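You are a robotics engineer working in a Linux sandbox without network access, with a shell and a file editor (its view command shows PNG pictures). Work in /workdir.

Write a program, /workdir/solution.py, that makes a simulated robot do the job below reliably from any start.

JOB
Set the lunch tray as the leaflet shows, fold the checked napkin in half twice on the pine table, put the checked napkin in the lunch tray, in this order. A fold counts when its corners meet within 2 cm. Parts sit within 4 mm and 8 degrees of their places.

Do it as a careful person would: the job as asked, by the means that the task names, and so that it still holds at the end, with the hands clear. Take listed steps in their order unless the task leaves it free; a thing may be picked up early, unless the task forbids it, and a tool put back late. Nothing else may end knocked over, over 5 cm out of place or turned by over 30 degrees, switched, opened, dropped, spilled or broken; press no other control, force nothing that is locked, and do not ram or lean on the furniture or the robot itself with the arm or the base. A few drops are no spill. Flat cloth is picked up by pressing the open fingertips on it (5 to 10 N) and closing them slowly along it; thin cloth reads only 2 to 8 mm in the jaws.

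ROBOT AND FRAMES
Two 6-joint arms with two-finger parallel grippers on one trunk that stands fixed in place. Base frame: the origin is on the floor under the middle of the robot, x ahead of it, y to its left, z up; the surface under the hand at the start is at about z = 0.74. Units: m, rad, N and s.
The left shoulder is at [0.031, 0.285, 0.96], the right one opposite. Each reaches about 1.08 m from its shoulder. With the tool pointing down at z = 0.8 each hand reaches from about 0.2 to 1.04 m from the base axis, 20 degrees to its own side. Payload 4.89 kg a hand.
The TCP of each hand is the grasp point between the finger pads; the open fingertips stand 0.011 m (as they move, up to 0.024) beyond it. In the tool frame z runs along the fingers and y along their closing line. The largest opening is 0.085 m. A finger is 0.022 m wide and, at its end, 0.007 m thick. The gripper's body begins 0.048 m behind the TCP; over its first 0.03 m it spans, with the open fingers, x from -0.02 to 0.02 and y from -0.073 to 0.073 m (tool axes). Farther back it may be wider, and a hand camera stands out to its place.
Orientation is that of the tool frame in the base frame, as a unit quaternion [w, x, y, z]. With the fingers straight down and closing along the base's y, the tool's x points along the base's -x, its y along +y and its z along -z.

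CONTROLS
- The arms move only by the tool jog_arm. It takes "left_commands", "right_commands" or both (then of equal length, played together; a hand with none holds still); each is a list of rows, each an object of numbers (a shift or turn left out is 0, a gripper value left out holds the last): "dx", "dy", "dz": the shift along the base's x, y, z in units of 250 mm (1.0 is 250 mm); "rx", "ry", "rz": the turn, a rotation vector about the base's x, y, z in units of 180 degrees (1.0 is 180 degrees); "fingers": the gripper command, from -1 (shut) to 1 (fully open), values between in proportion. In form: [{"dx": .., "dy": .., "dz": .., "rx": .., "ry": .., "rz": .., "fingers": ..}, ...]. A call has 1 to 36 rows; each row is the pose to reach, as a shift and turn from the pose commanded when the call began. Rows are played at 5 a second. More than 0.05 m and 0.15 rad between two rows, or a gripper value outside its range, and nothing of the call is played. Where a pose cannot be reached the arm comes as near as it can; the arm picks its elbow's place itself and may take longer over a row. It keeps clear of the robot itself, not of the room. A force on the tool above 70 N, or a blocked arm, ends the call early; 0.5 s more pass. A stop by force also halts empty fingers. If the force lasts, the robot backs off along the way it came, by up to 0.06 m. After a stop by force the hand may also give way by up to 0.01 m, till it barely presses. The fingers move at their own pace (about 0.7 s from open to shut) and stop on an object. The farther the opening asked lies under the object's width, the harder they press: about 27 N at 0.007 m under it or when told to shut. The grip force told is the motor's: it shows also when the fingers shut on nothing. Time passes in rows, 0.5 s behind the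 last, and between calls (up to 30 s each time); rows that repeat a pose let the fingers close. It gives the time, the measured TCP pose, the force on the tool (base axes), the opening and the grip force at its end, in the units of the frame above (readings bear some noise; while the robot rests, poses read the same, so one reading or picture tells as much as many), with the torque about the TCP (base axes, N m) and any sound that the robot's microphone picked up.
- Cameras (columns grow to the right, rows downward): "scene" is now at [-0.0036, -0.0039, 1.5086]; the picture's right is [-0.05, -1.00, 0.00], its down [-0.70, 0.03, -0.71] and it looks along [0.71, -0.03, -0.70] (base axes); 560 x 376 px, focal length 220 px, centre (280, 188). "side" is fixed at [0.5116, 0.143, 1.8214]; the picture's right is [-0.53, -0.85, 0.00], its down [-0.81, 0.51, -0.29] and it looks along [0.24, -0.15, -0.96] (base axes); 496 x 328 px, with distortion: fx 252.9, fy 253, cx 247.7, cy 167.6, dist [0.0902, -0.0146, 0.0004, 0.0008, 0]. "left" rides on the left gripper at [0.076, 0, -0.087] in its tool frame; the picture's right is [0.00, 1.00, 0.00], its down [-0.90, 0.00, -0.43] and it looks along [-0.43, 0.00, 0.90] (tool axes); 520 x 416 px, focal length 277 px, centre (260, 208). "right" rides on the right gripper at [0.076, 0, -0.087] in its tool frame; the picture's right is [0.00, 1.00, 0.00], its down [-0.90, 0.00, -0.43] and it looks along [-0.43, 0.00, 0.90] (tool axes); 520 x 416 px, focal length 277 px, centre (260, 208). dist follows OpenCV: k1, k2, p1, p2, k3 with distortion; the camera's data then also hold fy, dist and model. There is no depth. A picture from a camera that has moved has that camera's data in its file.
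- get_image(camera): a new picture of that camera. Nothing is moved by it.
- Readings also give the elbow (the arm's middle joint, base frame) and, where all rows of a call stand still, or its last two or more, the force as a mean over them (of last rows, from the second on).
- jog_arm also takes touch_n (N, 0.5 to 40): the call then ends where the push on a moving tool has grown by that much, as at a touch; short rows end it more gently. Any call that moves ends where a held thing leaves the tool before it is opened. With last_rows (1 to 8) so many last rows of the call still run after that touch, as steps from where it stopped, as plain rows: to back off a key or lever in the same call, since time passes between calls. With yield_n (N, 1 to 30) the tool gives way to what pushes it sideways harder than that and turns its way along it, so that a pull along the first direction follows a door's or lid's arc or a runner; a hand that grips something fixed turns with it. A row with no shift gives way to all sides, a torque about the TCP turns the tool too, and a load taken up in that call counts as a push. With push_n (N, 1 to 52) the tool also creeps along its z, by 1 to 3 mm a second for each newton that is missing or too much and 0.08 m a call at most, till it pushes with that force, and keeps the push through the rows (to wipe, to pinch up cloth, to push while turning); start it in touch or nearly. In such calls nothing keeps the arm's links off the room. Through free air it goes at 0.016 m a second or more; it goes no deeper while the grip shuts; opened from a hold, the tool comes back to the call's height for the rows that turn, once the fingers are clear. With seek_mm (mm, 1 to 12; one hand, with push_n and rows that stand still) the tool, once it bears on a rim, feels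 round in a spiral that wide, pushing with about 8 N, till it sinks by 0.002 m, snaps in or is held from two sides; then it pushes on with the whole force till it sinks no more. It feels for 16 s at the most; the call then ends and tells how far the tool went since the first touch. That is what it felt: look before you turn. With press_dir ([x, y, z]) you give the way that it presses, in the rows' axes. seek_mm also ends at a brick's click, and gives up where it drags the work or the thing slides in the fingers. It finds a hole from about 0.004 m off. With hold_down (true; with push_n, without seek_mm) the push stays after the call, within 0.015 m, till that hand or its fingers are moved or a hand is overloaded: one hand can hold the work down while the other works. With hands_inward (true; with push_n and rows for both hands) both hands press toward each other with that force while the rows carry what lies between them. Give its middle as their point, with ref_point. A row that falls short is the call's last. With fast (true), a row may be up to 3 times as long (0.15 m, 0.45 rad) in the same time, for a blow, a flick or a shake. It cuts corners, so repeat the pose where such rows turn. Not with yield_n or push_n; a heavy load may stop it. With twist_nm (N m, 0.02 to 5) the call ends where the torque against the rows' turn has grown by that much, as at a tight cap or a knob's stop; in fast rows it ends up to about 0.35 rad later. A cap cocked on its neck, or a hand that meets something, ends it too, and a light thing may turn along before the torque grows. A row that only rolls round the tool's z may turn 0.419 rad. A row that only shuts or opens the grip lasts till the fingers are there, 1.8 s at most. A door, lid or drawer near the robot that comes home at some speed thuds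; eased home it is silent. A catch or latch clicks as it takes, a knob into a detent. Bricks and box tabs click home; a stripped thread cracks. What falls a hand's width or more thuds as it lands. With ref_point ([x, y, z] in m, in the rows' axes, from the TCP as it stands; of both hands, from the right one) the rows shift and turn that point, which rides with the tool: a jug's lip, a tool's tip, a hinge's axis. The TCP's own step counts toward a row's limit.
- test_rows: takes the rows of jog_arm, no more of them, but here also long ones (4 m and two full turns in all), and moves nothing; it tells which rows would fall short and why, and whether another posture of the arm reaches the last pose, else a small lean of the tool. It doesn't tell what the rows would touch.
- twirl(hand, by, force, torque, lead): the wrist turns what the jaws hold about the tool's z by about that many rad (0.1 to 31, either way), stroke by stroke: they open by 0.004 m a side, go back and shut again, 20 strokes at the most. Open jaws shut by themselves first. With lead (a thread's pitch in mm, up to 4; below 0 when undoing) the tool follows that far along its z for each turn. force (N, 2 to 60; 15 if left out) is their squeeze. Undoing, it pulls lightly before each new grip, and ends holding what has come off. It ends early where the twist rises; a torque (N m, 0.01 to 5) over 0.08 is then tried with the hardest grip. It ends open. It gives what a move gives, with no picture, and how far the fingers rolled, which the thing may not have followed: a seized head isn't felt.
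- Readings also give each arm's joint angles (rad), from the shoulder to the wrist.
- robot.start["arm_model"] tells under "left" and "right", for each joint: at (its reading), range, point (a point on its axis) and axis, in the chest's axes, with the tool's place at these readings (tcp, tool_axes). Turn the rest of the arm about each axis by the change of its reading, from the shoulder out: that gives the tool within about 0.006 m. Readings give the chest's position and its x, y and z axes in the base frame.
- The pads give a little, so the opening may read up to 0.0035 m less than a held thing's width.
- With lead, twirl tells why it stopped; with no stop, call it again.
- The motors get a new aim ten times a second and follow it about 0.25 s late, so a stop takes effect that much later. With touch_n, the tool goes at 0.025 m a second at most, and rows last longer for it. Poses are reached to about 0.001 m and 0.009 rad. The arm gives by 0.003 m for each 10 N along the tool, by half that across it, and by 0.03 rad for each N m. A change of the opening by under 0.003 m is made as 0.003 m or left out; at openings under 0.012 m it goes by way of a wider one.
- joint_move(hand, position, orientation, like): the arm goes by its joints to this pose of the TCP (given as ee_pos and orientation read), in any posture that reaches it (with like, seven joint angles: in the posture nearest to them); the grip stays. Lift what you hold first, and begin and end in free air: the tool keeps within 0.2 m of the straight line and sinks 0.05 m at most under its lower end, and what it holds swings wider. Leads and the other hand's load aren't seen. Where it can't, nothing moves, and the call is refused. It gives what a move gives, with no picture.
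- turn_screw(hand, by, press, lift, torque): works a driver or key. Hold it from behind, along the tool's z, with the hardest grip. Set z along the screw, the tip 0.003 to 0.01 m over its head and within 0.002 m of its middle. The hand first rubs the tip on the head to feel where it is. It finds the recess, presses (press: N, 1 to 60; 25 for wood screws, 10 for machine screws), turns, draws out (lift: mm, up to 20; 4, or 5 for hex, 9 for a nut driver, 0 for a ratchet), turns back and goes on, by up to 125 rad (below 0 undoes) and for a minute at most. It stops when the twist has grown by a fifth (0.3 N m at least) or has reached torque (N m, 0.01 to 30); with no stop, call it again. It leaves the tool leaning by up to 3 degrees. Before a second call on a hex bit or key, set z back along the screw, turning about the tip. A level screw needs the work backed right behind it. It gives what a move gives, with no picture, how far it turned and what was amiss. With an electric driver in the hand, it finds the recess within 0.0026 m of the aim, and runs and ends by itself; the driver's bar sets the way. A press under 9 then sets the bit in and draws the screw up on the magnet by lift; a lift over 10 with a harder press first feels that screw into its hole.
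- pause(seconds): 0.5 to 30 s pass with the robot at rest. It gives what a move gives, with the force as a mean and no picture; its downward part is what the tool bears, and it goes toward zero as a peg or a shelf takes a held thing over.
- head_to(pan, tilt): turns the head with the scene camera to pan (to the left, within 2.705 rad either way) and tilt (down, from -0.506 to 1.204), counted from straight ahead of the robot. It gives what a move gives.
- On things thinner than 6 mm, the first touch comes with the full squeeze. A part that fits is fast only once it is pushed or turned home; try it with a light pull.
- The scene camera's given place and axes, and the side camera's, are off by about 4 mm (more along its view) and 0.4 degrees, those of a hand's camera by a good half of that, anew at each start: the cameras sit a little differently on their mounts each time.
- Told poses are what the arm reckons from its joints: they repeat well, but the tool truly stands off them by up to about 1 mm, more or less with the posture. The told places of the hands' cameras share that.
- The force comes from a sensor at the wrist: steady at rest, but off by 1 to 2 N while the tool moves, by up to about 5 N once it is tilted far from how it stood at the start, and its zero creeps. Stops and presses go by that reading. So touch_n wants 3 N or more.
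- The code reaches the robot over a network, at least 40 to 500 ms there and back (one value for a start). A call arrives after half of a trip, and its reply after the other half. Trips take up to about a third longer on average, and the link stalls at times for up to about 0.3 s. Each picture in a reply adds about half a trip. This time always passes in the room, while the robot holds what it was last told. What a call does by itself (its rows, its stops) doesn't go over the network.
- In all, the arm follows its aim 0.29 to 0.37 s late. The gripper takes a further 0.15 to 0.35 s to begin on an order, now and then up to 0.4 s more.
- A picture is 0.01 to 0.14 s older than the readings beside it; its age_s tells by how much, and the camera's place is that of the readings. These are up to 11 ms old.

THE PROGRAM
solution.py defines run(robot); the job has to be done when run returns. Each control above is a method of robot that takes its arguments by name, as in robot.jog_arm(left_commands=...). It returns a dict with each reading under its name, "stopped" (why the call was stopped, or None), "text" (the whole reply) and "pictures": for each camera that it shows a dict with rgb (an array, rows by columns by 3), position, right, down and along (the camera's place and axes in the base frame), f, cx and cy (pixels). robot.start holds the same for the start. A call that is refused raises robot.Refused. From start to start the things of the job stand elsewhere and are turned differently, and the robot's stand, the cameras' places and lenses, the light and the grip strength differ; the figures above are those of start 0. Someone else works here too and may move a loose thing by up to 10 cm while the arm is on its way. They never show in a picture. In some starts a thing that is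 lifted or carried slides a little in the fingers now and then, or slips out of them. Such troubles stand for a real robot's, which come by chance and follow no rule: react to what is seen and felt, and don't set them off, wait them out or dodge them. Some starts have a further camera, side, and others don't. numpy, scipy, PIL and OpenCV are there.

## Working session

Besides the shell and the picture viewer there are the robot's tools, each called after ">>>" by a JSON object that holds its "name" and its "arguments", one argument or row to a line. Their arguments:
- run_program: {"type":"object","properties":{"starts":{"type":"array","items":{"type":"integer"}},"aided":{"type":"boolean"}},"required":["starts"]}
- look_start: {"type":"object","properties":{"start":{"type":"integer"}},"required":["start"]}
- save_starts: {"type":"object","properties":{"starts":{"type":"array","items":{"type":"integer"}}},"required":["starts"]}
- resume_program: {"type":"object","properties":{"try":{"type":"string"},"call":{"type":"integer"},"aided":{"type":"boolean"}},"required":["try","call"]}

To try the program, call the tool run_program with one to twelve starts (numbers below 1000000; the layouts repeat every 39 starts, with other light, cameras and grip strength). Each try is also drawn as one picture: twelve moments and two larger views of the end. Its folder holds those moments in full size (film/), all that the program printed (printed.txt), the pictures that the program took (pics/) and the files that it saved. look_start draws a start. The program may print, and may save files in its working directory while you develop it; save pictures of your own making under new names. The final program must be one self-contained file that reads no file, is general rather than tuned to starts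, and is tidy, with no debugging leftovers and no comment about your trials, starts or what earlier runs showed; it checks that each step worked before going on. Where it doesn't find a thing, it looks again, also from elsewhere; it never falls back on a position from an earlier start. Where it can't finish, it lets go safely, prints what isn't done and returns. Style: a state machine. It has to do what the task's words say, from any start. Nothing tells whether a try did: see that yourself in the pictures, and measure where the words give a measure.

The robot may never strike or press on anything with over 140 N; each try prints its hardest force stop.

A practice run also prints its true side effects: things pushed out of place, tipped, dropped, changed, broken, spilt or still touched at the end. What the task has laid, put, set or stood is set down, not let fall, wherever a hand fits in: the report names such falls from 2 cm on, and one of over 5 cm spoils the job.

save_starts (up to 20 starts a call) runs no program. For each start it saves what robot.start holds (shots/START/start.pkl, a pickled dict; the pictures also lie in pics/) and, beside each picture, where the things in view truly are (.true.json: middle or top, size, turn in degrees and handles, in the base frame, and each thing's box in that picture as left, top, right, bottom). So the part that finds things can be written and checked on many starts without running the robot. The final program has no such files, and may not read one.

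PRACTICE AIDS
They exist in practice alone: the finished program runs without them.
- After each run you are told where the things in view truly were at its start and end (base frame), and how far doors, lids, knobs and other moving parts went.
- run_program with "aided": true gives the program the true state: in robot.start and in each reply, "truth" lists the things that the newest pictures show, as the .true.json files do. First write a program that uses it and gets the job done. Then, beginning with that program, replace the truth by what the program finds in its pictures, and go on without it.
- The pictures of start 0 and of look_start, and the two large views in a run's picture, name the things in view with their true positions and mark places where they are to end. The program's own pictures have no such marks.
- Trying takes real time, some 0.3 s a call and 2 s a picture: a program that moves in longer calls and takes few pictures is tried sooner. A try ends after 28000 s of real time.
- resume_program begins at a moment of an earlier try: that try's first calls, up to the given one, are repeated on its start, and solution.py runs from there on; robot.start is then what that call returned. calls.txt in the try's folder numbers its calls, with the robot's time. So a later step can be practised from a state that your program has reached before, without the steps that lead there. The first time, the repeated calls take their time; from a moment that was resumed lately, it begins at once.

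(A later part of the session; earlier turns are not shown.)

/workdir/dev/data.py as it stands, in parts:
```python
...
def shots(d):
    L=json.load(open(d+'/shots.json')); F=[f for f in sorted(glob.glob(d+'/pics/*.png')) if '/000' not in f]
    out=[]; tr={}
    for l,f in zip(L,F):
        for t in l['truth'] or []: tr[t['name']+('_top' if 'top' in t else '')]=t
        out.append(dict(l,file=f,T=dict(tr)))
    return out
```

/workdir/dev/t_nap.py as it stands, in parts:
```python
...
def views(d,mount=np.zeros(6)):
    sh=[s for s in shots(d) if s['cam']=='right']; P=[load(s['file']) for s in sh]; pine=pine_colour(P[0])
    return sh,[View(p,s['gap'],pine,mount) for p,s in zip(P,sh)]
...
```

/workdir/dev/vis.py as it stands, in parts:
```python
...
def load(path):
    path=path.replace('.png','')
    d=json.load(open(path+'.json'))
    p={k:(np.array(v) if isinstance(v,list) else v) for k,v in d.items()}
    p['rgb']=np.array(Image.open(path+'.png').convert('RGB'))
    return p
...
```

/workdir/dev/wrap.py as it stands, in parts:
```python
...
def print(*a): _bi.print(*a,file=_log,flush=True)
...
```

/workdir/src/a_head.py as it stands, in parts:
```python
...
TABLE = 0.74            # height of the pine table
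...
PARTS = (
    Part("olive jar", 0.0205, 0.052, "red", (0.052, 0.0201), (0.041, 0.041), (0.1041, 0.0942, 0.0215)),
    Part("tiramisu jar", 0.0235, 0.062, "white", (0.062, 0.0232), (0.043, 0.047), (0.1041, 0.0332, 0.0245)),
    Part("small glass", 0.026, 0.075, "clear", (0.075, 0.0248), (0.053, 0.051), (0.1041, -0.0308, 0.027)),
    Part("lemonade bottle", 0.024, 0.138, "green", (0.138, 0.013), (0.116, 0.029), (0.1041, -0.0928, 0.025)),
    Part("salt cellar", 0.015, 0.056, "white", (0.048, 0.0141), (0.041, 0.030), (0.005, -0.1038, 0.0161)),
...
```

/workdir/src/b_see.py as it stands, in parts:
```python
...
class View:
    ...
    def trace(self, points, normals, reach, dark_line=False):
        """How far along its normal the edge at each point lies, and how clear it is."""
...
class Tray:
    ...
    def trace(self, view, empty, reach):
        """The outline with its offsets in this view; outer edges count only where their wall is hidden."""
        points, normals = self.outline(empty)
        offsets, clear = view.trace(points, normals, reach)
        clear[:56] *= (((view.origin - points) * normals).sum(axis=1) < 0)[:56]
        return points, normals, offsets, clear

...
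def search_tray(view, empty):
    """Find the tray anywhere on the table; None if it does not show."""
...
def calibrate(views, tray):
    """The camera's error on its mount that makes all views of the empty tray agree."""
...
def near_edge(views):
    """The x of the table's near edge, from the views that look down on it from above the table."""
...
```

```bash
cd /workdir && cat dev/exp15.py dev/cl2.py dev/t_nap.py dev/data.py; ls runs | tail -8; ls runs/022*
```

```text
X=np.array([1.,0,0]); Y=np.array([0,1.,0])
def rel(C):
    D=(C-C.mean(0))[:,:2]*1000
    return D.round().astype(int).tolist(),'max %.0f'%max(np.linalg.norm(p-q) for p in D for q in D)
def P(x,y): return np.array([x,y,0.])
def edge_grasp(b,xe,yc,w,l,g=0.06,deep=0.022):
    x0=xe-0.005+g/2*np.cos(l); h0=-deep+g/2*np.sin(l)
    b.moves(pair(P(x0-0.02,yc),0,w+0.02,0.12,g,0.3))
    glide(b,[(P(x0-0.02,yc),0,0.12,0.3),(P(x0-0.05,yc),0,0.05,l),(P(x0-0.05,yc),0,h0,l),(P(x0,yc),0,h0,l)],w,'reach',0.02,g)
    b.img('right'); b.nap()
    n=8
    seq(b,[pair(P(x0+(xe-0.003-x0)*t,yc),0,w,h0+(0.004-h0)*t,g*(1-t),l) for t in list(np.arange(1,n+1)/n)+[1,1,1]],'edge')
    b.img('right'); return b.nap()
def plan1(xe,yt,ov):
    a=-np.pi/2; best=None
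    for dy in (0,0.03,0.06,0.09,0.12):
        e=P(xe-ov+0.161,yt+0.02+dy+0.19)
        Q=[pair(c,a,W1,h,0,0,True) for c,a,h,l in lay1(e,a)[::3]]
        sc=min(min(spare(q) for q in Q),0.015)-0.02*leans(Q[0])-0.04*leans(Q[1])-0.03*dy
        if best is None or sc>best[0]: best=(sc,e,a)
    return best[1:]
def main(robot):
    b=Bot(robot)
    sid=IDS[tuple(robot.start['left_ee_pos'])]
    ov,l,lend,short,back=CFG[sid]
    C=b.nap(); tb=np.array(b.truth['pine table_top']['top']); xe=tb[0]-0.355; yt=tb[1]-0.095
    c=C.mean(0); ex=unit(C[3]-C[0]+C[2]-C[1]); a=np.arctan2(ex[1],ex[0])
    FLIP[0]=True
    if spare(pair(c,a,W1,0.05))<0.015:
        c=(C[0]+C[1])/2+0.035*ex
        b.moves(pair(c,a,0.125,0.10,0.02,0,True)); b.moves(pair(c,a,0.125,0.006,0.02,0,True))
        c1=np.array([xe+0.035,yt+0.19,0.74]); n=12
        Q=pair(c,a,0.125,0.006,0.02,0,True); Z=pair(c,a,0.125,0.006,0.02)
        L=[pair(c+(c1-c)*(i+1)/n,a*(1-(i+1)/n),0.125,0.006,0.02) for i in range(n)]
        seq(b,[Q]*3+[{k:(q[k][0]+Q[k][0]-Z[k][0],q[k][1]@Z[k][1].T@Q[k][1],0.02) for k in H} for q in L],'drag',push_n=3,press_dir=[0,0,-1])
        b.moves({h:(b.pose(h)[0]+0.05*UP,None,None) for h in H},step=0.015)
        C=b.nap()
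        c=C.mean(0); ex=unit(C[3]-C[0]+C[2]-C[1]); a=np.arctan2(ex[1],ex[0])
    pinch(b,c,a,W1,0.035)
    e,a1=plan1(xe,yt,ov); K=lay1(e,a1)
    glide(b,[(c,a,0,0),(c,a,0.19,0),(K[0][0],a1,0.19,0),K[0]],W1,'lift'); b.nap()
    glide(b,K,W1,'lay'); release(b,0.025,0)
    FLIP[0]=False
    C=look(b); ex,ey=axes(a1)
    print('RESULT1',[(round(1000*v@ex),round(1000*v@ey)) for v in (C[3]-C[0],C[2]-C[1])],'ends',((C[1:3]-[xe,0,TZ])[:,::2]*1000).round().tolist())
    yc=(C[1][1]+C[2][1])/2+0.079; w=0.057
    C=edge_grasp(b,xe,yc,w,l)
    tab=np.linalg.norm((C[1]+C[2])[::2]/2-[xe-0.003,TZ+0.004])
    print('RESULT grasp',((C[1:3]-[xe,0,TZ])[:,::2]*1000).round().tolist(),b.last['left_finger_gap'],b.last['right_finger_gap'])
    top=P(xe-back,yc)
    glide(b,[(P(xe-0.003,yc),0,0.004,l),(P(xe-0.015,yc),0,0.06,0.5),(top,0,0.17,0.1)],w,'lift2')
    b.img('left'); b.img('right'); C=b.nap()
    far=(C[0]+C[3])/2; dy=far[1]+0.079-yc; xf=far[0]-tab-short
    print('RESULT far',(far-[xe,yc-0.079,TZ]).round(3),'tab %.3f'%tab)
    glide(b,[(top,0,0.17,0.1),(P(xf-0.09,yc+dy*0.4),0,0.125,0),(P(xf-0.03,yc+dy*0.8),0,0.06,lend*0.7),(P(xf,yc+dy),0,0.012,lend)],w,'arc',0.012)
    C=b.nap(); b.img('right'); print('RESULT held',rel(C),'far moved',((C[0]+C[3])/2-far).round(3))
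    b.moves({h:(b.pose(h)[0]+0.002*UP,None,0.02) for h in H},n=4)
    b.moves({h:(b.pose(h)[0]+0.03*X+0.004*UP,None,None) for h in H},step=0.01)
    b.moves({h:(b.pose(h)[0]+0.08*UP-0.03*X,None,None) for h in H})
    C=look(b)
    print('RESULT2',CFG[sid],rel(C),'spine',round(C[:,0].mean()-0.158-xe,3))
    yc=C[:,1].mean()+0.079
    edge_grasp(b,xe,yc,w,l,0.065)
    print('RESULT grasp',b.last['left_finger_gap'],b.last['right_finger_gap'])
    g=np.array([tb[0]-0.129,tb[1]-0.203,0.74]); c=P(xe-0.003,yc)
    glide(b,[(c,0,0.004,l),(c+0.06*X,0,0.19,0.3),(g+0.075*X,0,0.19,0.5)],w,'lift3')
    C=b.nap(); print('RESULT hang',rel(C),(1000*(C[:,2]-C[:,2].mean())).round(),C[:,2].mean().round(3))
    glide(b,[(g+0.075*X,0,0.19,0.5),(g+0.075*X,0,0.135,0.5),(g+0.05*X,0,0.115,0.5),(g-0.06*X,0,0.024,0.5)],w,'lay3')
    print('RESULT laid',rel(b.nap()))
    release(b,0.02,-0.01*X)
    b.moves(pair(g,0,0.12,0.2,0.05,0.3))
    C=look(b)
    print('RESULT3',rel(C),((np.array(b.truth['checked napkin']['centre'])-g)*1000).round())
def run(robot):
    try: main(robot)
    except Exception as e:
        import traceback; print('RESULT crash',repr(e))
CFG={26:(0.03,0.8,-0.4,0.0,0.04),9:(0.025,0.7,-0.2,0.0,0.04),8:(0.03,0.9,-0.4,0.0,0.05),16:(0.035,0.8,-0.5,0.0,0.04),2:(0.03,0.7,-0.4,0.0,0.04)}
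H=('left','right'); SG={'left':1,'right':-1}; TZ=0.74
def axes(a): return np.array([np.cos(a),np.sin(a),0]),np.array([-np.sin(a),np.cos(a),0])
def ik(hand,p,R):
    s=SG[hand]; z=R[:,2]
    W=p-0.242*z-[0.06,0.42*s,0.96]
    az=np.arctan2(W[1],W[0])+s*np.arcsin(min(1,0.134/np.hypot(W[0],W[1])))
    u,n=axes(az); a5=unit(np.cross(z,n)); J=W-0.1*a5
    return 0.8169-np.hypot(J@u,J[2]),np.arctan2(np.cross(a5,R[:,0])@z,-a5@R[:,0])
def spare(q): return min(min(s,(3.05-abs(r))*0.2) for s,r in (ik(k,*q[k][:2]) for k in q))
FLIP=[False]
def one(k,tip,a,lean,g):
    ex,ey=axes(a); z=np.sin(lean)*ex-np.cos(lean)*UP; x=(SG[k] if not FLIP[0] else -1)*ey
    R=np.column_stack([x,np.cross(z,x),z])
    return tip-0.024*z,R,g
def pair(c,a,w,h,g=0,lean=0,fit=False):
    ex,ey=axes(a); out={}
    for k in H:
        tip=np.array([c[0],c[1],TZ+h])+SG[k]*w*ey
        q=one(k,tip,a,lean,g); l=lean
        if fit:
            d=0.02*np.sign(ik(k,*one(k,tip,a,l+0.02,g)[:2])[0]-ik(k,*q[:2])[0])
            while ik(k,*q[:2])[0]<0.015 and abs(l)<0.8:
                l+=d; q=one(k,tip,a,l,g)
        out[k]=q
    return out
def leans(q): return max(np.arccos(-q[k][1][2,2]) for k in q)
def seq(b,L,tag,**kw):
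    for i in range(0,len(L),36):
        rep=b.play({k:[q[k] for q in L[i:i+36]] for k in H},tag,**kw)
    e=max(np.linalg.norm(b.pose(k)[0]-L[-1][k][0]) for k in H)
    if e>0.008 and not kw: print('RESULT short',tag,round(e,3),rep['stopped'],[round(spare(q),3) for q in L[::3]])
def glide(b,K,w,tag,step=0.016,g=0):
    V=[np.array([k[0][0],k[0][1],k[2],k[1]*0.17,k[3]*0.14]) for k in K]
    L=[pair(v,v[3]/0.17,w,v[2],g,v[4]/0.14,True) for v in dense(V,step)+[V[-1]]]
    prev={k:b.pose(k) for k in H}; out=[]
    for q in L:
        rv={k:Rot.from_matrix(q[k][1]@prev[k][1].T).as_rotvec() for k in H}
        n=int(max(max(np.ceil(np.linalg.norm(rv[k])/0.13),np.ceil(np.linalg.norm(q[k][0]-prev[k][0])/0.04)) for k in H)) or 1
        for i in range(1,n+1): out.append({k:(prev[k][0]+(q[k][0]-prev[k][0])*i/n,Rot.from_rotvec(rv[k]*i/n).as_matrix()@prev[k][1],g) for k in H})
        prev=q
    seq(b,out,tag)
def pinch(b,c,a,w,gap,push=7,h=0.006,n=7,sh=0):
    ex,ey=axes(a)
    b.moves(pair(c,a,w,0.10,gap)); b.moves(pair(c,a,w,h,gap))
    seq(b,[pair(c,a,w,h,gap)]*4+[pair(c+sh*ex*min(1,(i+1)/n),a,w,h,gap*max(0,1-(i+1)/n)) for i in range(n+1)],'pinch',push_n=push,press_dir=[0,0,-1])
def dense(pts,step):
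    out=[]
    for a,b in zip(pts[:-1],pts[1:]):
        n=int(np.ceil(np.linalg.norm(b-a)/step))
        out+=[a+(b-a)*(i+1)/n for i in range(n)]
    return out
def release(b,gap,d):
    b.moves({h:(None,None,gap) for h in H},n=4)
    b.moves({h:(b.pose(h)[0]+0.04*UP+d,None,None) for h in H},step=0.015)
    b.moves({h:(b.pose(h)[0]+0.06*UP,None,None) for h in H},step=0.03)
def look(b):
    C=b.nap(); c=np.array(b.truth['checked napkin']['centre'])
    b.moves({'right':([0.55,-0.3,1.0],tool(1.2),None)})
    b.moves({'left':([c[0]-0.03,c[1]+0.06,0.95],tool(-1.57,-0.15),0.085)})
    b.img('left'); C=b.nap()
    b.moves({'left':([0.65,0.35,0.95],tool(-np.pi/2),0.085)})
    return C
W1=0.143
def lay1(e,a,lean=0):
    ex,ey=axes(a)
    return [(e+0.19*ex,a,0.17,lean),(e+0.175*ex,a,0.13,lean),(e+0.135*ex,a,0.12,lean),(e,a,0.01,lean)]
def plan1(xe,yt):
    best=None
    for a in (-1.45,-1.35):
        ex,ey=axes(a)
        for ov in (-0.03,-0.01,0.01,0.025):
            for dy in (0,0.04,0.08,0.12):
                e=np.array([xe-ov+0.161*ey[0],yt+0.02+dy-0.19*ex[1]+0.1*ey[1],0])
                Q=[pair(c,a,W1,h,0,0,True) for c,a,h,l in lay1(e,a)[::3]]+[pair(e+0.075*ex,a+np.pi/2,0.055,0.05)]
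                s=min(spare(q) for q in Q)
                sc=min(s,0.015)-0.4*max(ov,-0.01)-0.01*leans(Q[0])-0.04*leans(Q[1])-0.01*dy+0.01*abs(a)
                if best is None or sc>best[0]: best=(sc,s,e,a,[round(leans(q),2) for q in Q],ov,dy)
    return best
import sys,glob,time; sys.path.insert(0,'dev')
exec(open('src/a_head.py').read()+open('src/b_see.py').read())
from data import *
from PIL import Image
np.set_printoptions(precision=1,suppress=True,linewidth=200)
def views(d,mount=np.zeros(6)):
    sh=[s for s in shots(d) if s['cam']=='right']; P=[load(s['file']) for s in sh]; pine=pine_colour(P[0])
    return sh,[View(p,s['gap'],pine,mount) for p,s in zip(P,sh)]
def draw(v,o):
    im=v.picture['rgb'].copy()
    if o is not None: cv2.polylines(im,[v.project(o+0.002*Z).round().astype(np.int32)],True,(0,255,255))
    return im
if __name__=='__main__':
    for d in sorted(glob.glob('runs/022_*')):
        sh,V=views(d); T=search_tray(V[0],PARTS); m,T=calibrate(V[:5],T)
        print(d[-4:],'%.1f'%(1000*(near_edge(V[:5])-sh[3]['T']['pine table_top']['top'][0]+0.355)),(T.centre-np.array(sh[3]['T']['pine table_top']['top'])+[0.098,0.225,0])*1000)
    ims=[]
    for d in sorted(glob.glob('runs/020_*')):
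        sh,V=views(d); t=time.time(); o=napkin_outline(V[1]); S=Sheet(o); print((S.corners-sh[1]['T']['checked napkin']['own_corners'])[:,:2].ravel()*1000,S.length,S.width,S.filled,time.time()-t); ims.append(draw(V[1],o))
    Image.fromarray(np.hstack(ims)).save('tmp/a.png')
import json,glob,numpy as np
from vis import load
def shots(d):
    L=json.load(open(d+'/shots.json')); F=[f for f in sorted(glob.glob(d+'/pics/*.png')) if '/000' not in f]
    out=[]; tr={}
    for l,f in zip(L,F):
        for t in l['truth'] or []: tr[t['name']+('_top' if 'top' in t else '')]=t
        out.append(dict(l,file=f,T=dict(tr)))
    return out
022_start1012
022_start1031
022_start1040
022_start1041
022_start1043
022_start1044
022_start1045
022_start1046
runs/022_start1012:
calls.txt
film
film.png
log.txt
pics
printed.txt
shots.json
solution.py

runs/022_start1031:
calls.txt
film
film.png
log.txt
pics
printed.txt
shots.json
solution.py

runs/022_start1040:
calls.txt
film
film.png
log.txt
pics
printed.txt
shots.json
solution.py

runs/022_start1041:
calls.txt
film
film.png
log.txt
pics
printed.txt
shots.json
solution.py

runs/022_start1043:
calls.txt
film
film.png
log.txt
pics
printed.txt
shots.json
solution.py

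runs/022_start1044:
calls.txt
film
film.png
log.txt
pics
printed.txt
shots.json
solution.py

runs/022_start1045:
calls.txt
film
film.png
log.txt
pics
printed.txt
shots.json
solution.py

runs/022_start1046:
calls.txt
film
film.png
log.txt
pics
printed.txt
shots.json
solution.py
```

```bash
cd /workdir && ls runs/022_start1041/pics | head -30; python3 dev/mont.py tmp/a.png 3 1 $(ls runs/022_start1041/pics/*.png | grep -v /000 | head -5); cat dev/mont.py; python3 - <<'E'
import json
L=json.load(open('/workdir/runs/022_start1041/shots.json'))
for t in L[1]['truth']: print(t)
E
```

```text
000_left.json
000_left.png
000_right.json
000_right.png
000_scene.json
000_scene.png
000_side.json
000_side.png
004_right.json
004_right.png
006_right.json
006_right.png
009_right.json
009_right.png
011_right.json
011_right.png
014_right.json
014_right.png
017_right.json
017_right.png
019_right.json
019_right.png
023_right.json
023_right.png
026_right.json
026_right.png
033_right.json
033_right.png
036_right.json
036_right.png
import sys
from PIL import Image
def mont(files,out,cols=3,scale=1.0,crop=None):
    ims=[Image.open(f).convert('RGB') for f in files]
    if crop: ims=[i.crop(crop) for i in ims]
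    w=int(max(i.size[0] for i in ims)*scale); h=int(max(i.size[1] for i in ims)*scale)
    W=Image.new('RGB',(w*min(cols,len(ims)),h*((len(ims)+cols-1)//cols)))
    for k,i in enumerate(ims):
        W.paste(i.resize((int(i.size[0]*scale),int(i.size[1]*scale)),Image.BICUBIC),((k%cols)*w,(k//cols)*h))
    W.save(out)
if __name__=='__main__':
    mont(sys.argv[4:],sys.argv[1],int(sys.argv[2]),float(sys.argv[3]))
{'name': 'olive jar', 'centre': [0.713, -0.115, 0.766], 'size': [0.041, 0.041, 0.052], 'yaw': -164.0, 'tilt': 0, 'foot_top_z': [0.74, 0.792]}
{'name': 'tiramisu jar', 'centre': [0.698, -0.016, 0.771], 'size': [0.047, 0.047, 0.062], 'yaw': 145.0, 'tilt': 0, 'foot_top_z': [0.74, 0.802]}
{'name': 'small glass', 'centre': [0.697, -0.24, 0.777], 'size': [0.052, 0.052, 0.075], 'yaw': 32.0, 'tilt': 0, 'foot_top_z': [0.74, 0.815]}
{'name': 'lemonade bottle', 'centre': [0.846, -0.501, 0.809], 'size': [0.048, 0.048, 0.138], 'yaw': -114.0, 'tilt': 0, 'foot_top_z': [0.74, 0.878]}
{'name': 'salt cellar', 'centre': [0.976, -0.331, 0.768], 'size': [0.03, 0.03, 0.056], 'yaw': 97.0, 'tilt': 0, 'foot_top_z': [0.74, 0.796]}
{'name': 'pepper pot', 'centre': [0.869, -0.357, 0.768], 'size': [0.03, 0.03, 0.056], 'yaw': 64.0, 'tilt': 0, 'foot_top_z': [0.74, 0.796]}
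{'name': 'checked napkin', 'centre': [0.846, 0.233, 0.74], 'corners': [[0.68, 0.401, 0.741], [0.68, 0.078, 0.741], [1.002, 0.072, 0.741], [1.002, 0.395, 0.741]], 'top_z': 0.743, 'own_corners': [[0.68, 0.401, 0.741], [0.68, 0.078, 0.741], [1.002, 0.072, 0.741], [1.002, 0.395, 0.741]], 'lies_open': 1.0}
{'name': 'pine table', 'top': [0.992, 0.08, 0.74], 'size': [1.29, 0.71], 'yaw': -90.0}
{'name': 'lunch tray', 'top': [0.863, -0.123, 0.746], 'size': [0.2, 0.2], 'yaw': -90.0}
{'name': 'lunch tray', 'centre': [0.894, -0.145, 0.754], 'size': [0.26, 0.278, 0.028], 'yaw': -90.0, 'tilt': 0, 'foot_top_z': [0.74, 0.768]}
```

View /workdir/tmp/a.png

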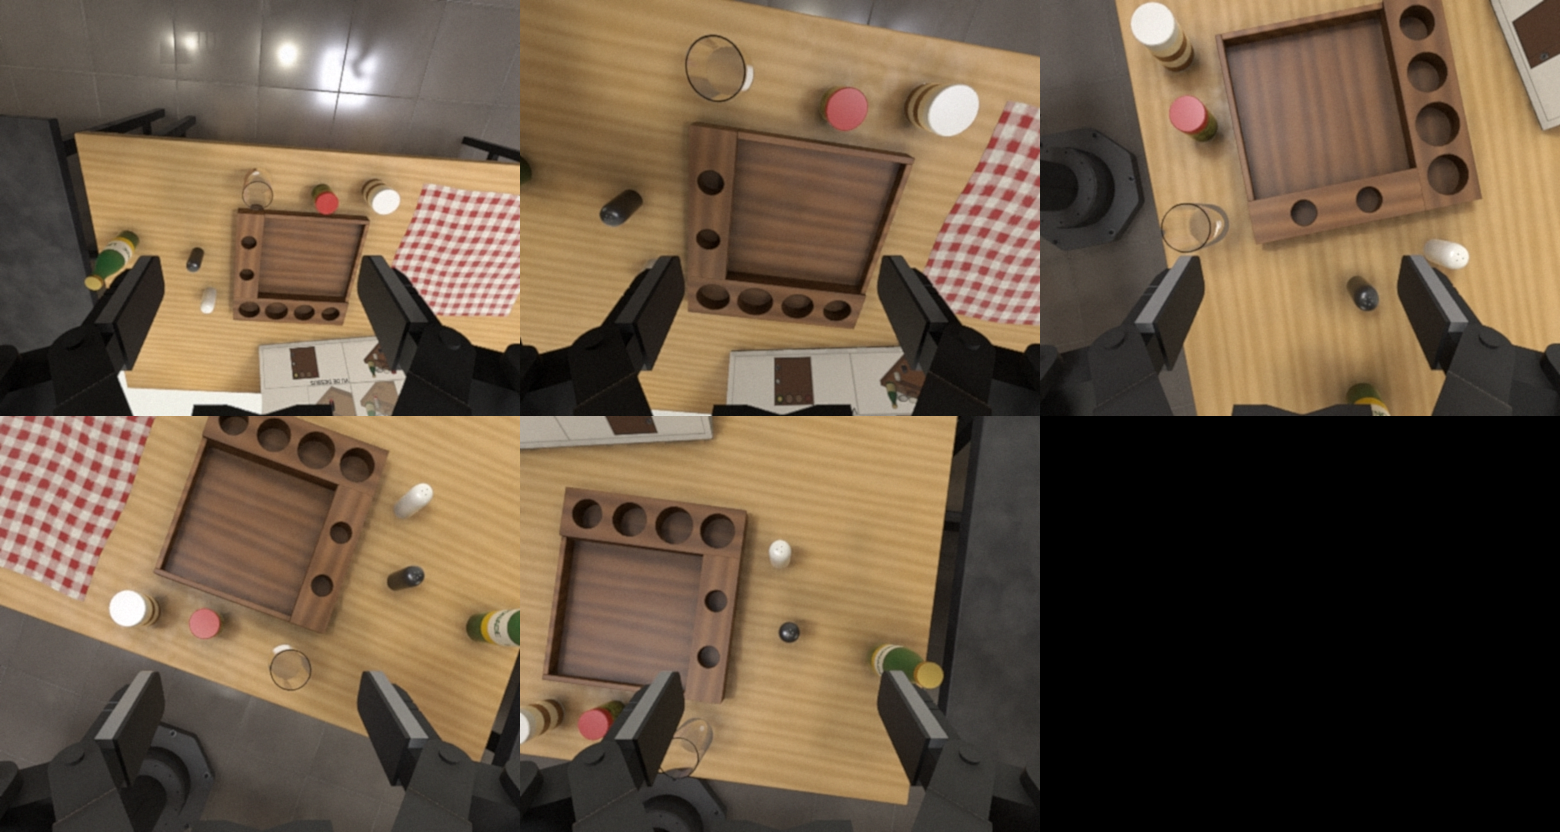

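```bash
cd /workdir && cat > dev/t_edge.py <<'E'
exec(open('dev/t_nap.py').read().split("if __name__")[0])
for d in sorted(glob.glob('runs/022_*')):
    sh,V=views(d); T=search_tray(V[0],PARTS); m,T=calibrate(V[:5],T)
    tb=np.array(sh[3]['T']['pine table_top']['top'])
    out=[]
    for v in V[:5]:
        pts=np.linspace([tb[0]-0.36,tb[1]-0.6,TABLE],[tb[0]-0.36,tb[1]+0.3,TABLE],90)
        o,c=v.trace(pts,np.tile(X,(90,1)),0.012); c=c*(v.origin[0]>tb[0]-0.35)
        p2=np.linspace([tb[0]-0.3,tb[1]-0.65,TABLE],[tb[0]+0.3,tb[1]-0.65,TABLE],90)
        o2,c2=v.trace(p2,np.tile(Y,(90,1)),0.012); c2=c2*(v.origin[1]>tb[1]-0.64)
        out.append('%5.1f/%5.1f'%(1000*np.median(o[c>0.8]) if (c>0.8).sum()>10 else np.nan,1000*np.median(o2[c2>0.8]) if (c2>0.8).sum()>10 else np.nan))
    print(d[-4:],*out,'| %.1f'%(1000*(near_edge(V[:5])-tb[0]+0.36)),((T.centre-tb+[0.098,0.225,0])*1000)[:2])
E
python3 dev/t_edge.py
```

```text
1012   nan/  0.8   1.2/  nan   1.1/  nan   1.4/  1.3   1.5/  1.0 | 0.0 [0.7 0.4]
1031   0.7/  1.9   nan/  2.6   0.5/  nan   1.1/  1.7   1.3/  1.8 | 0.0 [-0.1  0.4]
1040   nan/  0.1  -0.4/  nan  -0.3/  nan  -0.4/  0.1  -0.1/ -0.2 | -2.0 [-0.9 -0.7]
1041   nan/ -1.4  -1.5/  nan  -2.0/  nan  -1.5/ -0.6  -1.7/  0.4 | -3.0 [-2.  -0.1]
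1043   nan/  0.6   2.1/  nan   2.9/  nan   2.4/  nan   3.5/  0.8 | 2.0 [1.2 0.1]
1044   nan/ -0.6  -1.1/  nan  -1.6/  nan  -1.6/ -0.0  -2.3/  0.1 | -3.0 [-2.4 -0.5]
1045   nan/  0.7   1.4/  nan   1.1/  nan   0.8/  1.3   1.0/  0.8 | 0.0 [0.4 0.4]
1046   0.8/  0.8   1.8/  nan   1.7/  nan   1.6/  1.6   1.7/  0.8 | 0.0 [-0. -1.]
```

```bash
cd /workdir && ls runs | awk -F_ '{print $1}' | uniq -c | tr '\n' ' '; for d in runs/01[5-9]_*; do echo == $d; grep -h RESULT $d/printed.txt $d/log.txt 2>/dev/null | cut -c1-170; done | tail -120
```

```text
      1 002       1 004       1 005       4 006       6 007       5 008       5 009       4 010       6 011       1 012       4 013       1 014       6 015       5 016       2 017       6 018       5 019       3 020      12 021       8 022 RESULT drag [-3. -4.  1.] [11. -3.  0.] len 142
RESULT dragT [-8. -5.  1.] [ 2. -3.  1.] len 145
RESULT shalT [-9. -4.  1.] [ 1. -3.  1.] len 145
RESULT endT [-9. -4.  1.] [ 2. -2.  1.] len 145
RESULT arcT [-8. -5.  1.] [ 2. -4.  1.] len 145
== runs/016_start32
RESULT hang 0.145 0.035 0 [16. -8.  4.] [10. -7.  0.] [0.1, -0.1, -0.2]
RESULT base [ 2. -5.  0.] [10. -5.  0.] len 142
RESULT drag [ 2. -6.  0.] [ 6. -5.  1.] len 143
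RESULT dragT [-3. -6.  1.] [ 1. -5.  1.] len 146
RESULT shalT [-3. -7.  1.] [ 1. -6.  1.] len 146
RESULT endT [-4. -5.  1.] [ 1. -6.  1.] len 147
RESULT arcT [-3. -6.  1.] [ 0. -6.  1.] len 147
== runs/017_start0
RESULT [0.6  0.26 0.9 ] [(1.0, 0, 0, 0.099, -0.586), (0.8, 0, 0, 0.098, -0.799), (0.6, 0, 0, 0.098, -1.012), (-0.8, 0, 0, 0.126, -2.403), (-1.0, 0, 0, 0.153, -2.594), (-1
RESULT [0.6  0.05 0.9 ] [(1.0, 0, 0, 0.098, -0.201), (0.8, 0, 0, 0.098, -0.412), (0.6, 0, 0, 0.098, -0.63), (-0.8, 0, 0, 0.098, -2.054), (-1.0, 0, 0, 0.108, -2.246), (-1.
== runs/017_start1
RESULT [0.74 0.16 0.9 ] [(1.0, 0, 0, 0.099, -0.431), (0.8, 0, 0, 0.099, -0.642), (0.6, 0, 0, 0.099, -0.853), (-0.8, 0, 0, 0.105, -2.251), (-1.0, 0, 0, 0.131, -2.45), (-1.
RESULT [0.76 0.03 0.9 ] [(1.0, 0, 0, 0.105, -0.248), (0.8, 0, 0, 0.098, -0.466), (0.6, 0, 0, 0.099, -0.674), (-0.8, 0, 0, 0.1, -2.093), (-1.0, 0, 0, 0.115, -2.286), (-1.2
== runs/018_start16
RESULT crash Refused('row 30 steps farther than a row can; nothing moved') ) for v in dense(V,step)+[V[-1]]],tag)
== runs/018_start19
RESULT1 [(1, -9), (3, -9)]
RESULT hang ([[11, 1], [-2, 6], [-21, -5], [11, -3]], 'max 33') [-6. -3. -0. 10.]
RESULT base ([[15, -1], [6, 8], [-22, -1], [2, -4]], 'max 38')
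RESULT drag ([[13, -2], [6, 7], [-22, -2], [1, -4]], 'max 35')
RESULT dragT ([[13, 0], [7, 6], [-22, -1], [0, -4]], 'max 35')
RESULT2 0.04 12 ([[13, -1], [7, 6], [-21, -2], [0, -4]], 'max 34') len 0.137
RESULT hang ([[6, 52], [-15, 30], [-14, -37], [23, -46]], 'max 99') [-21. -22.  13.  28.] 0.7675000000000001
RESULT laid ([[26, 47], [-1, 37], [-29, -37], [4, -45]], 'max 100')
RESULT3 0.04 0.03 ([[26, 47], [-1, 37], [-29, -37], [3, -48]], 'max 100') [-3. 11. 17.]
== runs/018_start26
RESULT1 [(0, -9), (3, -8)]
RESULT hang ([[13, -4], [-9, 2], [-18, 5], [12, -3]], 'max 32') [-5. -4.  1.  9.]
RESULT base ([[9, -8], [3, 11], [-12, 3], [-2, -6]], 'max 24')
RESULT drag ([[9, 0], [2, 4], [-9, -1], [-4, -2]], 'max 18')
RESULT dragT ([[10, 1], [3, 2], [-8, -3], [-4, -1]], 'max 18')
RESULT2 0.045 12 ([[10, 1], [3, 2], [-8, -3], [-4, -1]], 'max 18') len 0.143
RESULT hang ([[6, 3], [-4, 1], [-7, -3], [3, -1]], 'max 14') [-5. -3. -6. 12.] 0.7835000000000001
RESULT laid ([[7, 1], [1, 2], [0, 0], [-10, -4]], 'max 18')
RESULT3 0.04 0.02 ([[7, 1], [1, 2], [0, 0], [-9, -4]], 'max 17') [ 1. -4.  9.]
== runs/018_start35
RESULT1 [(1, -8), (4, -8)]
RESULT hang ([[10, 3], [-7, 12], [-9, -8], [8, -8]], 'max 25') [ -8. -10.   5.  13.]
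RESULT base ([[9, 2], [10, 15], [-10, -8], [-9, -9]], 'max 31')
RESULT drag ([[10, 3], [10, 14], [-12, -9], [-9, -9]], 'max 32')
RESULT dragT ([[10, 4], [10, 14], [-11, -9], [-10, -8]], 'max 31')
RESULT2 0.05 12 ([[10, 4], [10, 14], [-11, -9], [-9, -9]], 'max 31') len 0.139
RESULT hang ([[-17, 72], [-24, 57], [14, -62], [26, -67]], 'max 145') [-16. -16.   2.  29.] 0.76275
RESULT laid ([[-8, 72], [-22, 59], [10, -65], [19, -67]], 'max 142')
RESULT3 0.04 0.025 ([[-8, 72], [-22, 59], [10, -65], [21, -66]], 'max 141') [ 3. 22. 18.]
== runs/018_start8
RESULT1 [(2, -9), (2, -9)]
RESULT short lift2 0.009 None [np.float64(0.02), np.float64(0.015), np.float64(0.017), np.float64(0.017), np.float64(0.019), np.float64(0.017), np.float64(0.017)]
RESULT hang ([[13, 112], [-63, 66], [23, -87], [27, -93]], 'max 205') [-14. -14.   7.  20.]
RESULT base ([[34, 118], [-56, 66], [16, -89], [5, -95]], 'max 214')
RESULT drag ([[62, 105], [-38, 92], [-8, -96], [-18, -102]], 'max 221')
RESULT dragT ([[62, 102], [-37, 90], [-5, -94], [-19, -97]], 'max 215')
RESULT2 0.05 15 ([[62, 101], [-38, 89], [-5, -93], [-18, -98]], 'max 214') len 0.143
RESULT crash Refused('row 1 steps farther than a row can; nothing moved') e) for v in dense(V,step)+[V[-1]]],tag)
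== runs/018_start9
RESULT1 [(1, -8), (4, -9)]
RESULT hang ([[8, 4], [-1, 11], [-14, -8], [7, -8]], 'max 25') [-10. -10.   5.  14.]
RESULT base ([[13, 2], [9, 15], [-12, -5], [-11, -12]], 'max 34')
RESULT drag ([[13, 3], [7, 10], [-9, -3], [-10, -10]], 'max 26')
RESULT dragT ([[13, 5], [7, 8], [-9, -2], [-13, -10]], 'max 30')
RESULT2 0.05 10 ([[13, 5], [8, 9], [-9, -3], [-11, -11]], 'max 29') len 0.138
RESULT hang ([[5, 12], [2, 6], [-5, -7], [-1, -10]], 'max 23') [-10. -11.   3.  20.] 0.7885
RESULT laid ([[15, 11], [9, 6], [-10, -7], [-15, -12]], 'max 38')
RESULT3 0.04 0.025 ([[15, 11], [9, 6], [-9, -7], [-15, -12]], 'max 38') [-7. -2.  9.]
== runs/019_start16
RESULT1 [(0, -10), (1, -6)] ends [[-24.0, -15.0], [-30.0, -20.0]]
RESULT grasp [[-5.0, -2.0], [-5.0, -3.0]] 0.0084 0.004
RESULT far [ 0.123 -0.016  0.002] tab 0.007
RESULT held ([[15, 2], [-8, 1], [-8, -1], [3, -1]], 'max 23') far moved [ 0.009  0.    -0.001]
RESULT2 (0.035, 0.8, -0.5, 0.0, 0.04) ([[14, 2], [-13, 1], [-2, -1], [2, -2]], 'max 27') spine -0.034
RESULT grasp 0.0 0.0032
RESULT hang ([[-22, 3], [22, -1], [17, -8], [-17, 5]], 'max 45') [ -0.  11. -23.  12.] 0.808
RESULT laid ([[-1, -2], [-21, 6], [30, -3], [-7, -2]], 'max 53')
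RESULT3 ([[-2, -1], [-21, 5], [30, -2], [-7, -1]], 'max 51') [  4. -24.  18.]
== runs/019_start2
RESULT1 [(1, -11), (3, -8)] ends [[-23.0, -8.0], [-31.0, -12.0]]
RESULT grasp [[-10.0, 7.0], [-11.0, 8.0]] 0.0089 0.0101
RESULT far [0.127 0.003 0.001] tab 0.008
RESULT held ([[9, -1], [-6, 3], [-2, -1], [-2, -2]], 'max 16') far moved [-0.001 -0.001  0.001]
RESULT2 (0.03, 0.7, -0.4, 0.0, 0.04) ([[-10, 0], [3, 3], [29, -2], [-21, -1]], 'max 50') spine -0.017
RESULT grasp 0.0036 0.0108
RESULT hang ([[4, -27], [16, -19], [-17, 43], [-4, 2]], 'max 73') [ 16.  21. -38.   2.] 0.785
RESULT laid ([[-8, -29], [0, -13], [0, 39], [8, 3]], 'max 68')
RESULT3 ([[-8, -29], [0, -14], [0, 39], [8, 3]], 'max 68') [-5. 22. 12.]
== runs/019_start26
RESULT1 [(0, -9), (4, -8)] ends [[-23.0, -7.0], [-31.0, -10.0]]
RESULT grasp [[-8.0, 8.0], [-14.0, 12.0]] 0.0083 0.0029
RESULT far [0.131 0.006 0.001] tab 0.010
RESULT held ([[9, -2], [-4, 4], [-3, -1], [0, -2]], 'max 14') far moved [ 0.    -0.001  0.001]
RESULT2 (0.03, 0.8, -0.4, 0.0, 0.04) ([[-4, -3], [0, 4], [16, 1], [-13, -3]], 'max 29') spine -0.018
RESULT grasp 0.0032 0.0064
RESULT hang ([[-13, 1], [10, 3], [7, -4], [-6, -1]], 'max 23') [ -2.   8. -12.   6.] 0.795
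RESULT laid ([[-4, 1], [-4, 2], [16, -2], [-7, -1]], 'max 23')
RESULT3 ([[-5, 2], [-4, 2], [17, -2], [-7, -2]], 'max 24') [-7.  3. 10.]
== runs/019_start8
RESULT1 [(4, -11), (4, -10)] ends [[-22.0, -6.0], [-32.0, -10.0]]
RESULT grasp [[-10.0, 8.0], [-17.0, 13.0]] 0.0087 0.0027
RESULT far [0.123 0.004 0.001] tab 0.012
RESULT held ([[12, 0], [-7, 4], [-6, 1], [1, -5]], 'max 19') far moved [0.001 0.001 0.001]
RESULT2 (0.03, 0.9, -0.4, 0.0, 0.05) ([[-3, 0], [2, 3], [14, 2], [-13, -5]], 'max 28') spine -0.026
RESULT grasp 0.0087 0.0091
RESULT hang ([[-11, -22], [13, -14], [8, 21], [-12, 16]], 'max 47') [ 13.  19. -26.  -4.] 0.784
RESULT laid ([[-17, -23], [-10, -13], [24, 19], [4, 18]], 'max 59')
RESULT3 ([[-16, -23], [-10, -13], [24, 19], [4, 18]], 'max 58') [-5. 10. 13.]
== runs/019_start9
RESULT1 [(4, -9), (7, -9)] ends [[-19.0, -2.0], [-28.0, -2.0]]
RESULT grasp [[-15.0, 19.0], [-22.0, 29.0]] 0.0032 0.0024
RESULT far [ 0.142 -0.003  0.001] tab 0.025
RESULT held ([[16, 2], [-14, 4], [-11, -2], [7, -4]], 'max 30') far moved [0.005 0.    0.   ]
RESULT2 (0.025, 0.7, -0.2, 0.0, 0.04) ([[4, 2], [-6, 3], [9, -2], [-6, -3]], 'max 16') spine -0.011
RESULT grasp 0.0071 0.0071
RESULT hang ([[-8, 4], [8, 0], [4, -4], [-6, 0]], 'max 16') [-11.  14.  -3.  -1.] 0.791
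RESULT laid ([[-1, 5], [-8, -4], [7, -3], [3, 2]], 'max 15')
RESULT3 ([[-1, 5], [-8, -4], [8, -2], [3, 2]], 'max 16') [-7.  0.  9.]
```

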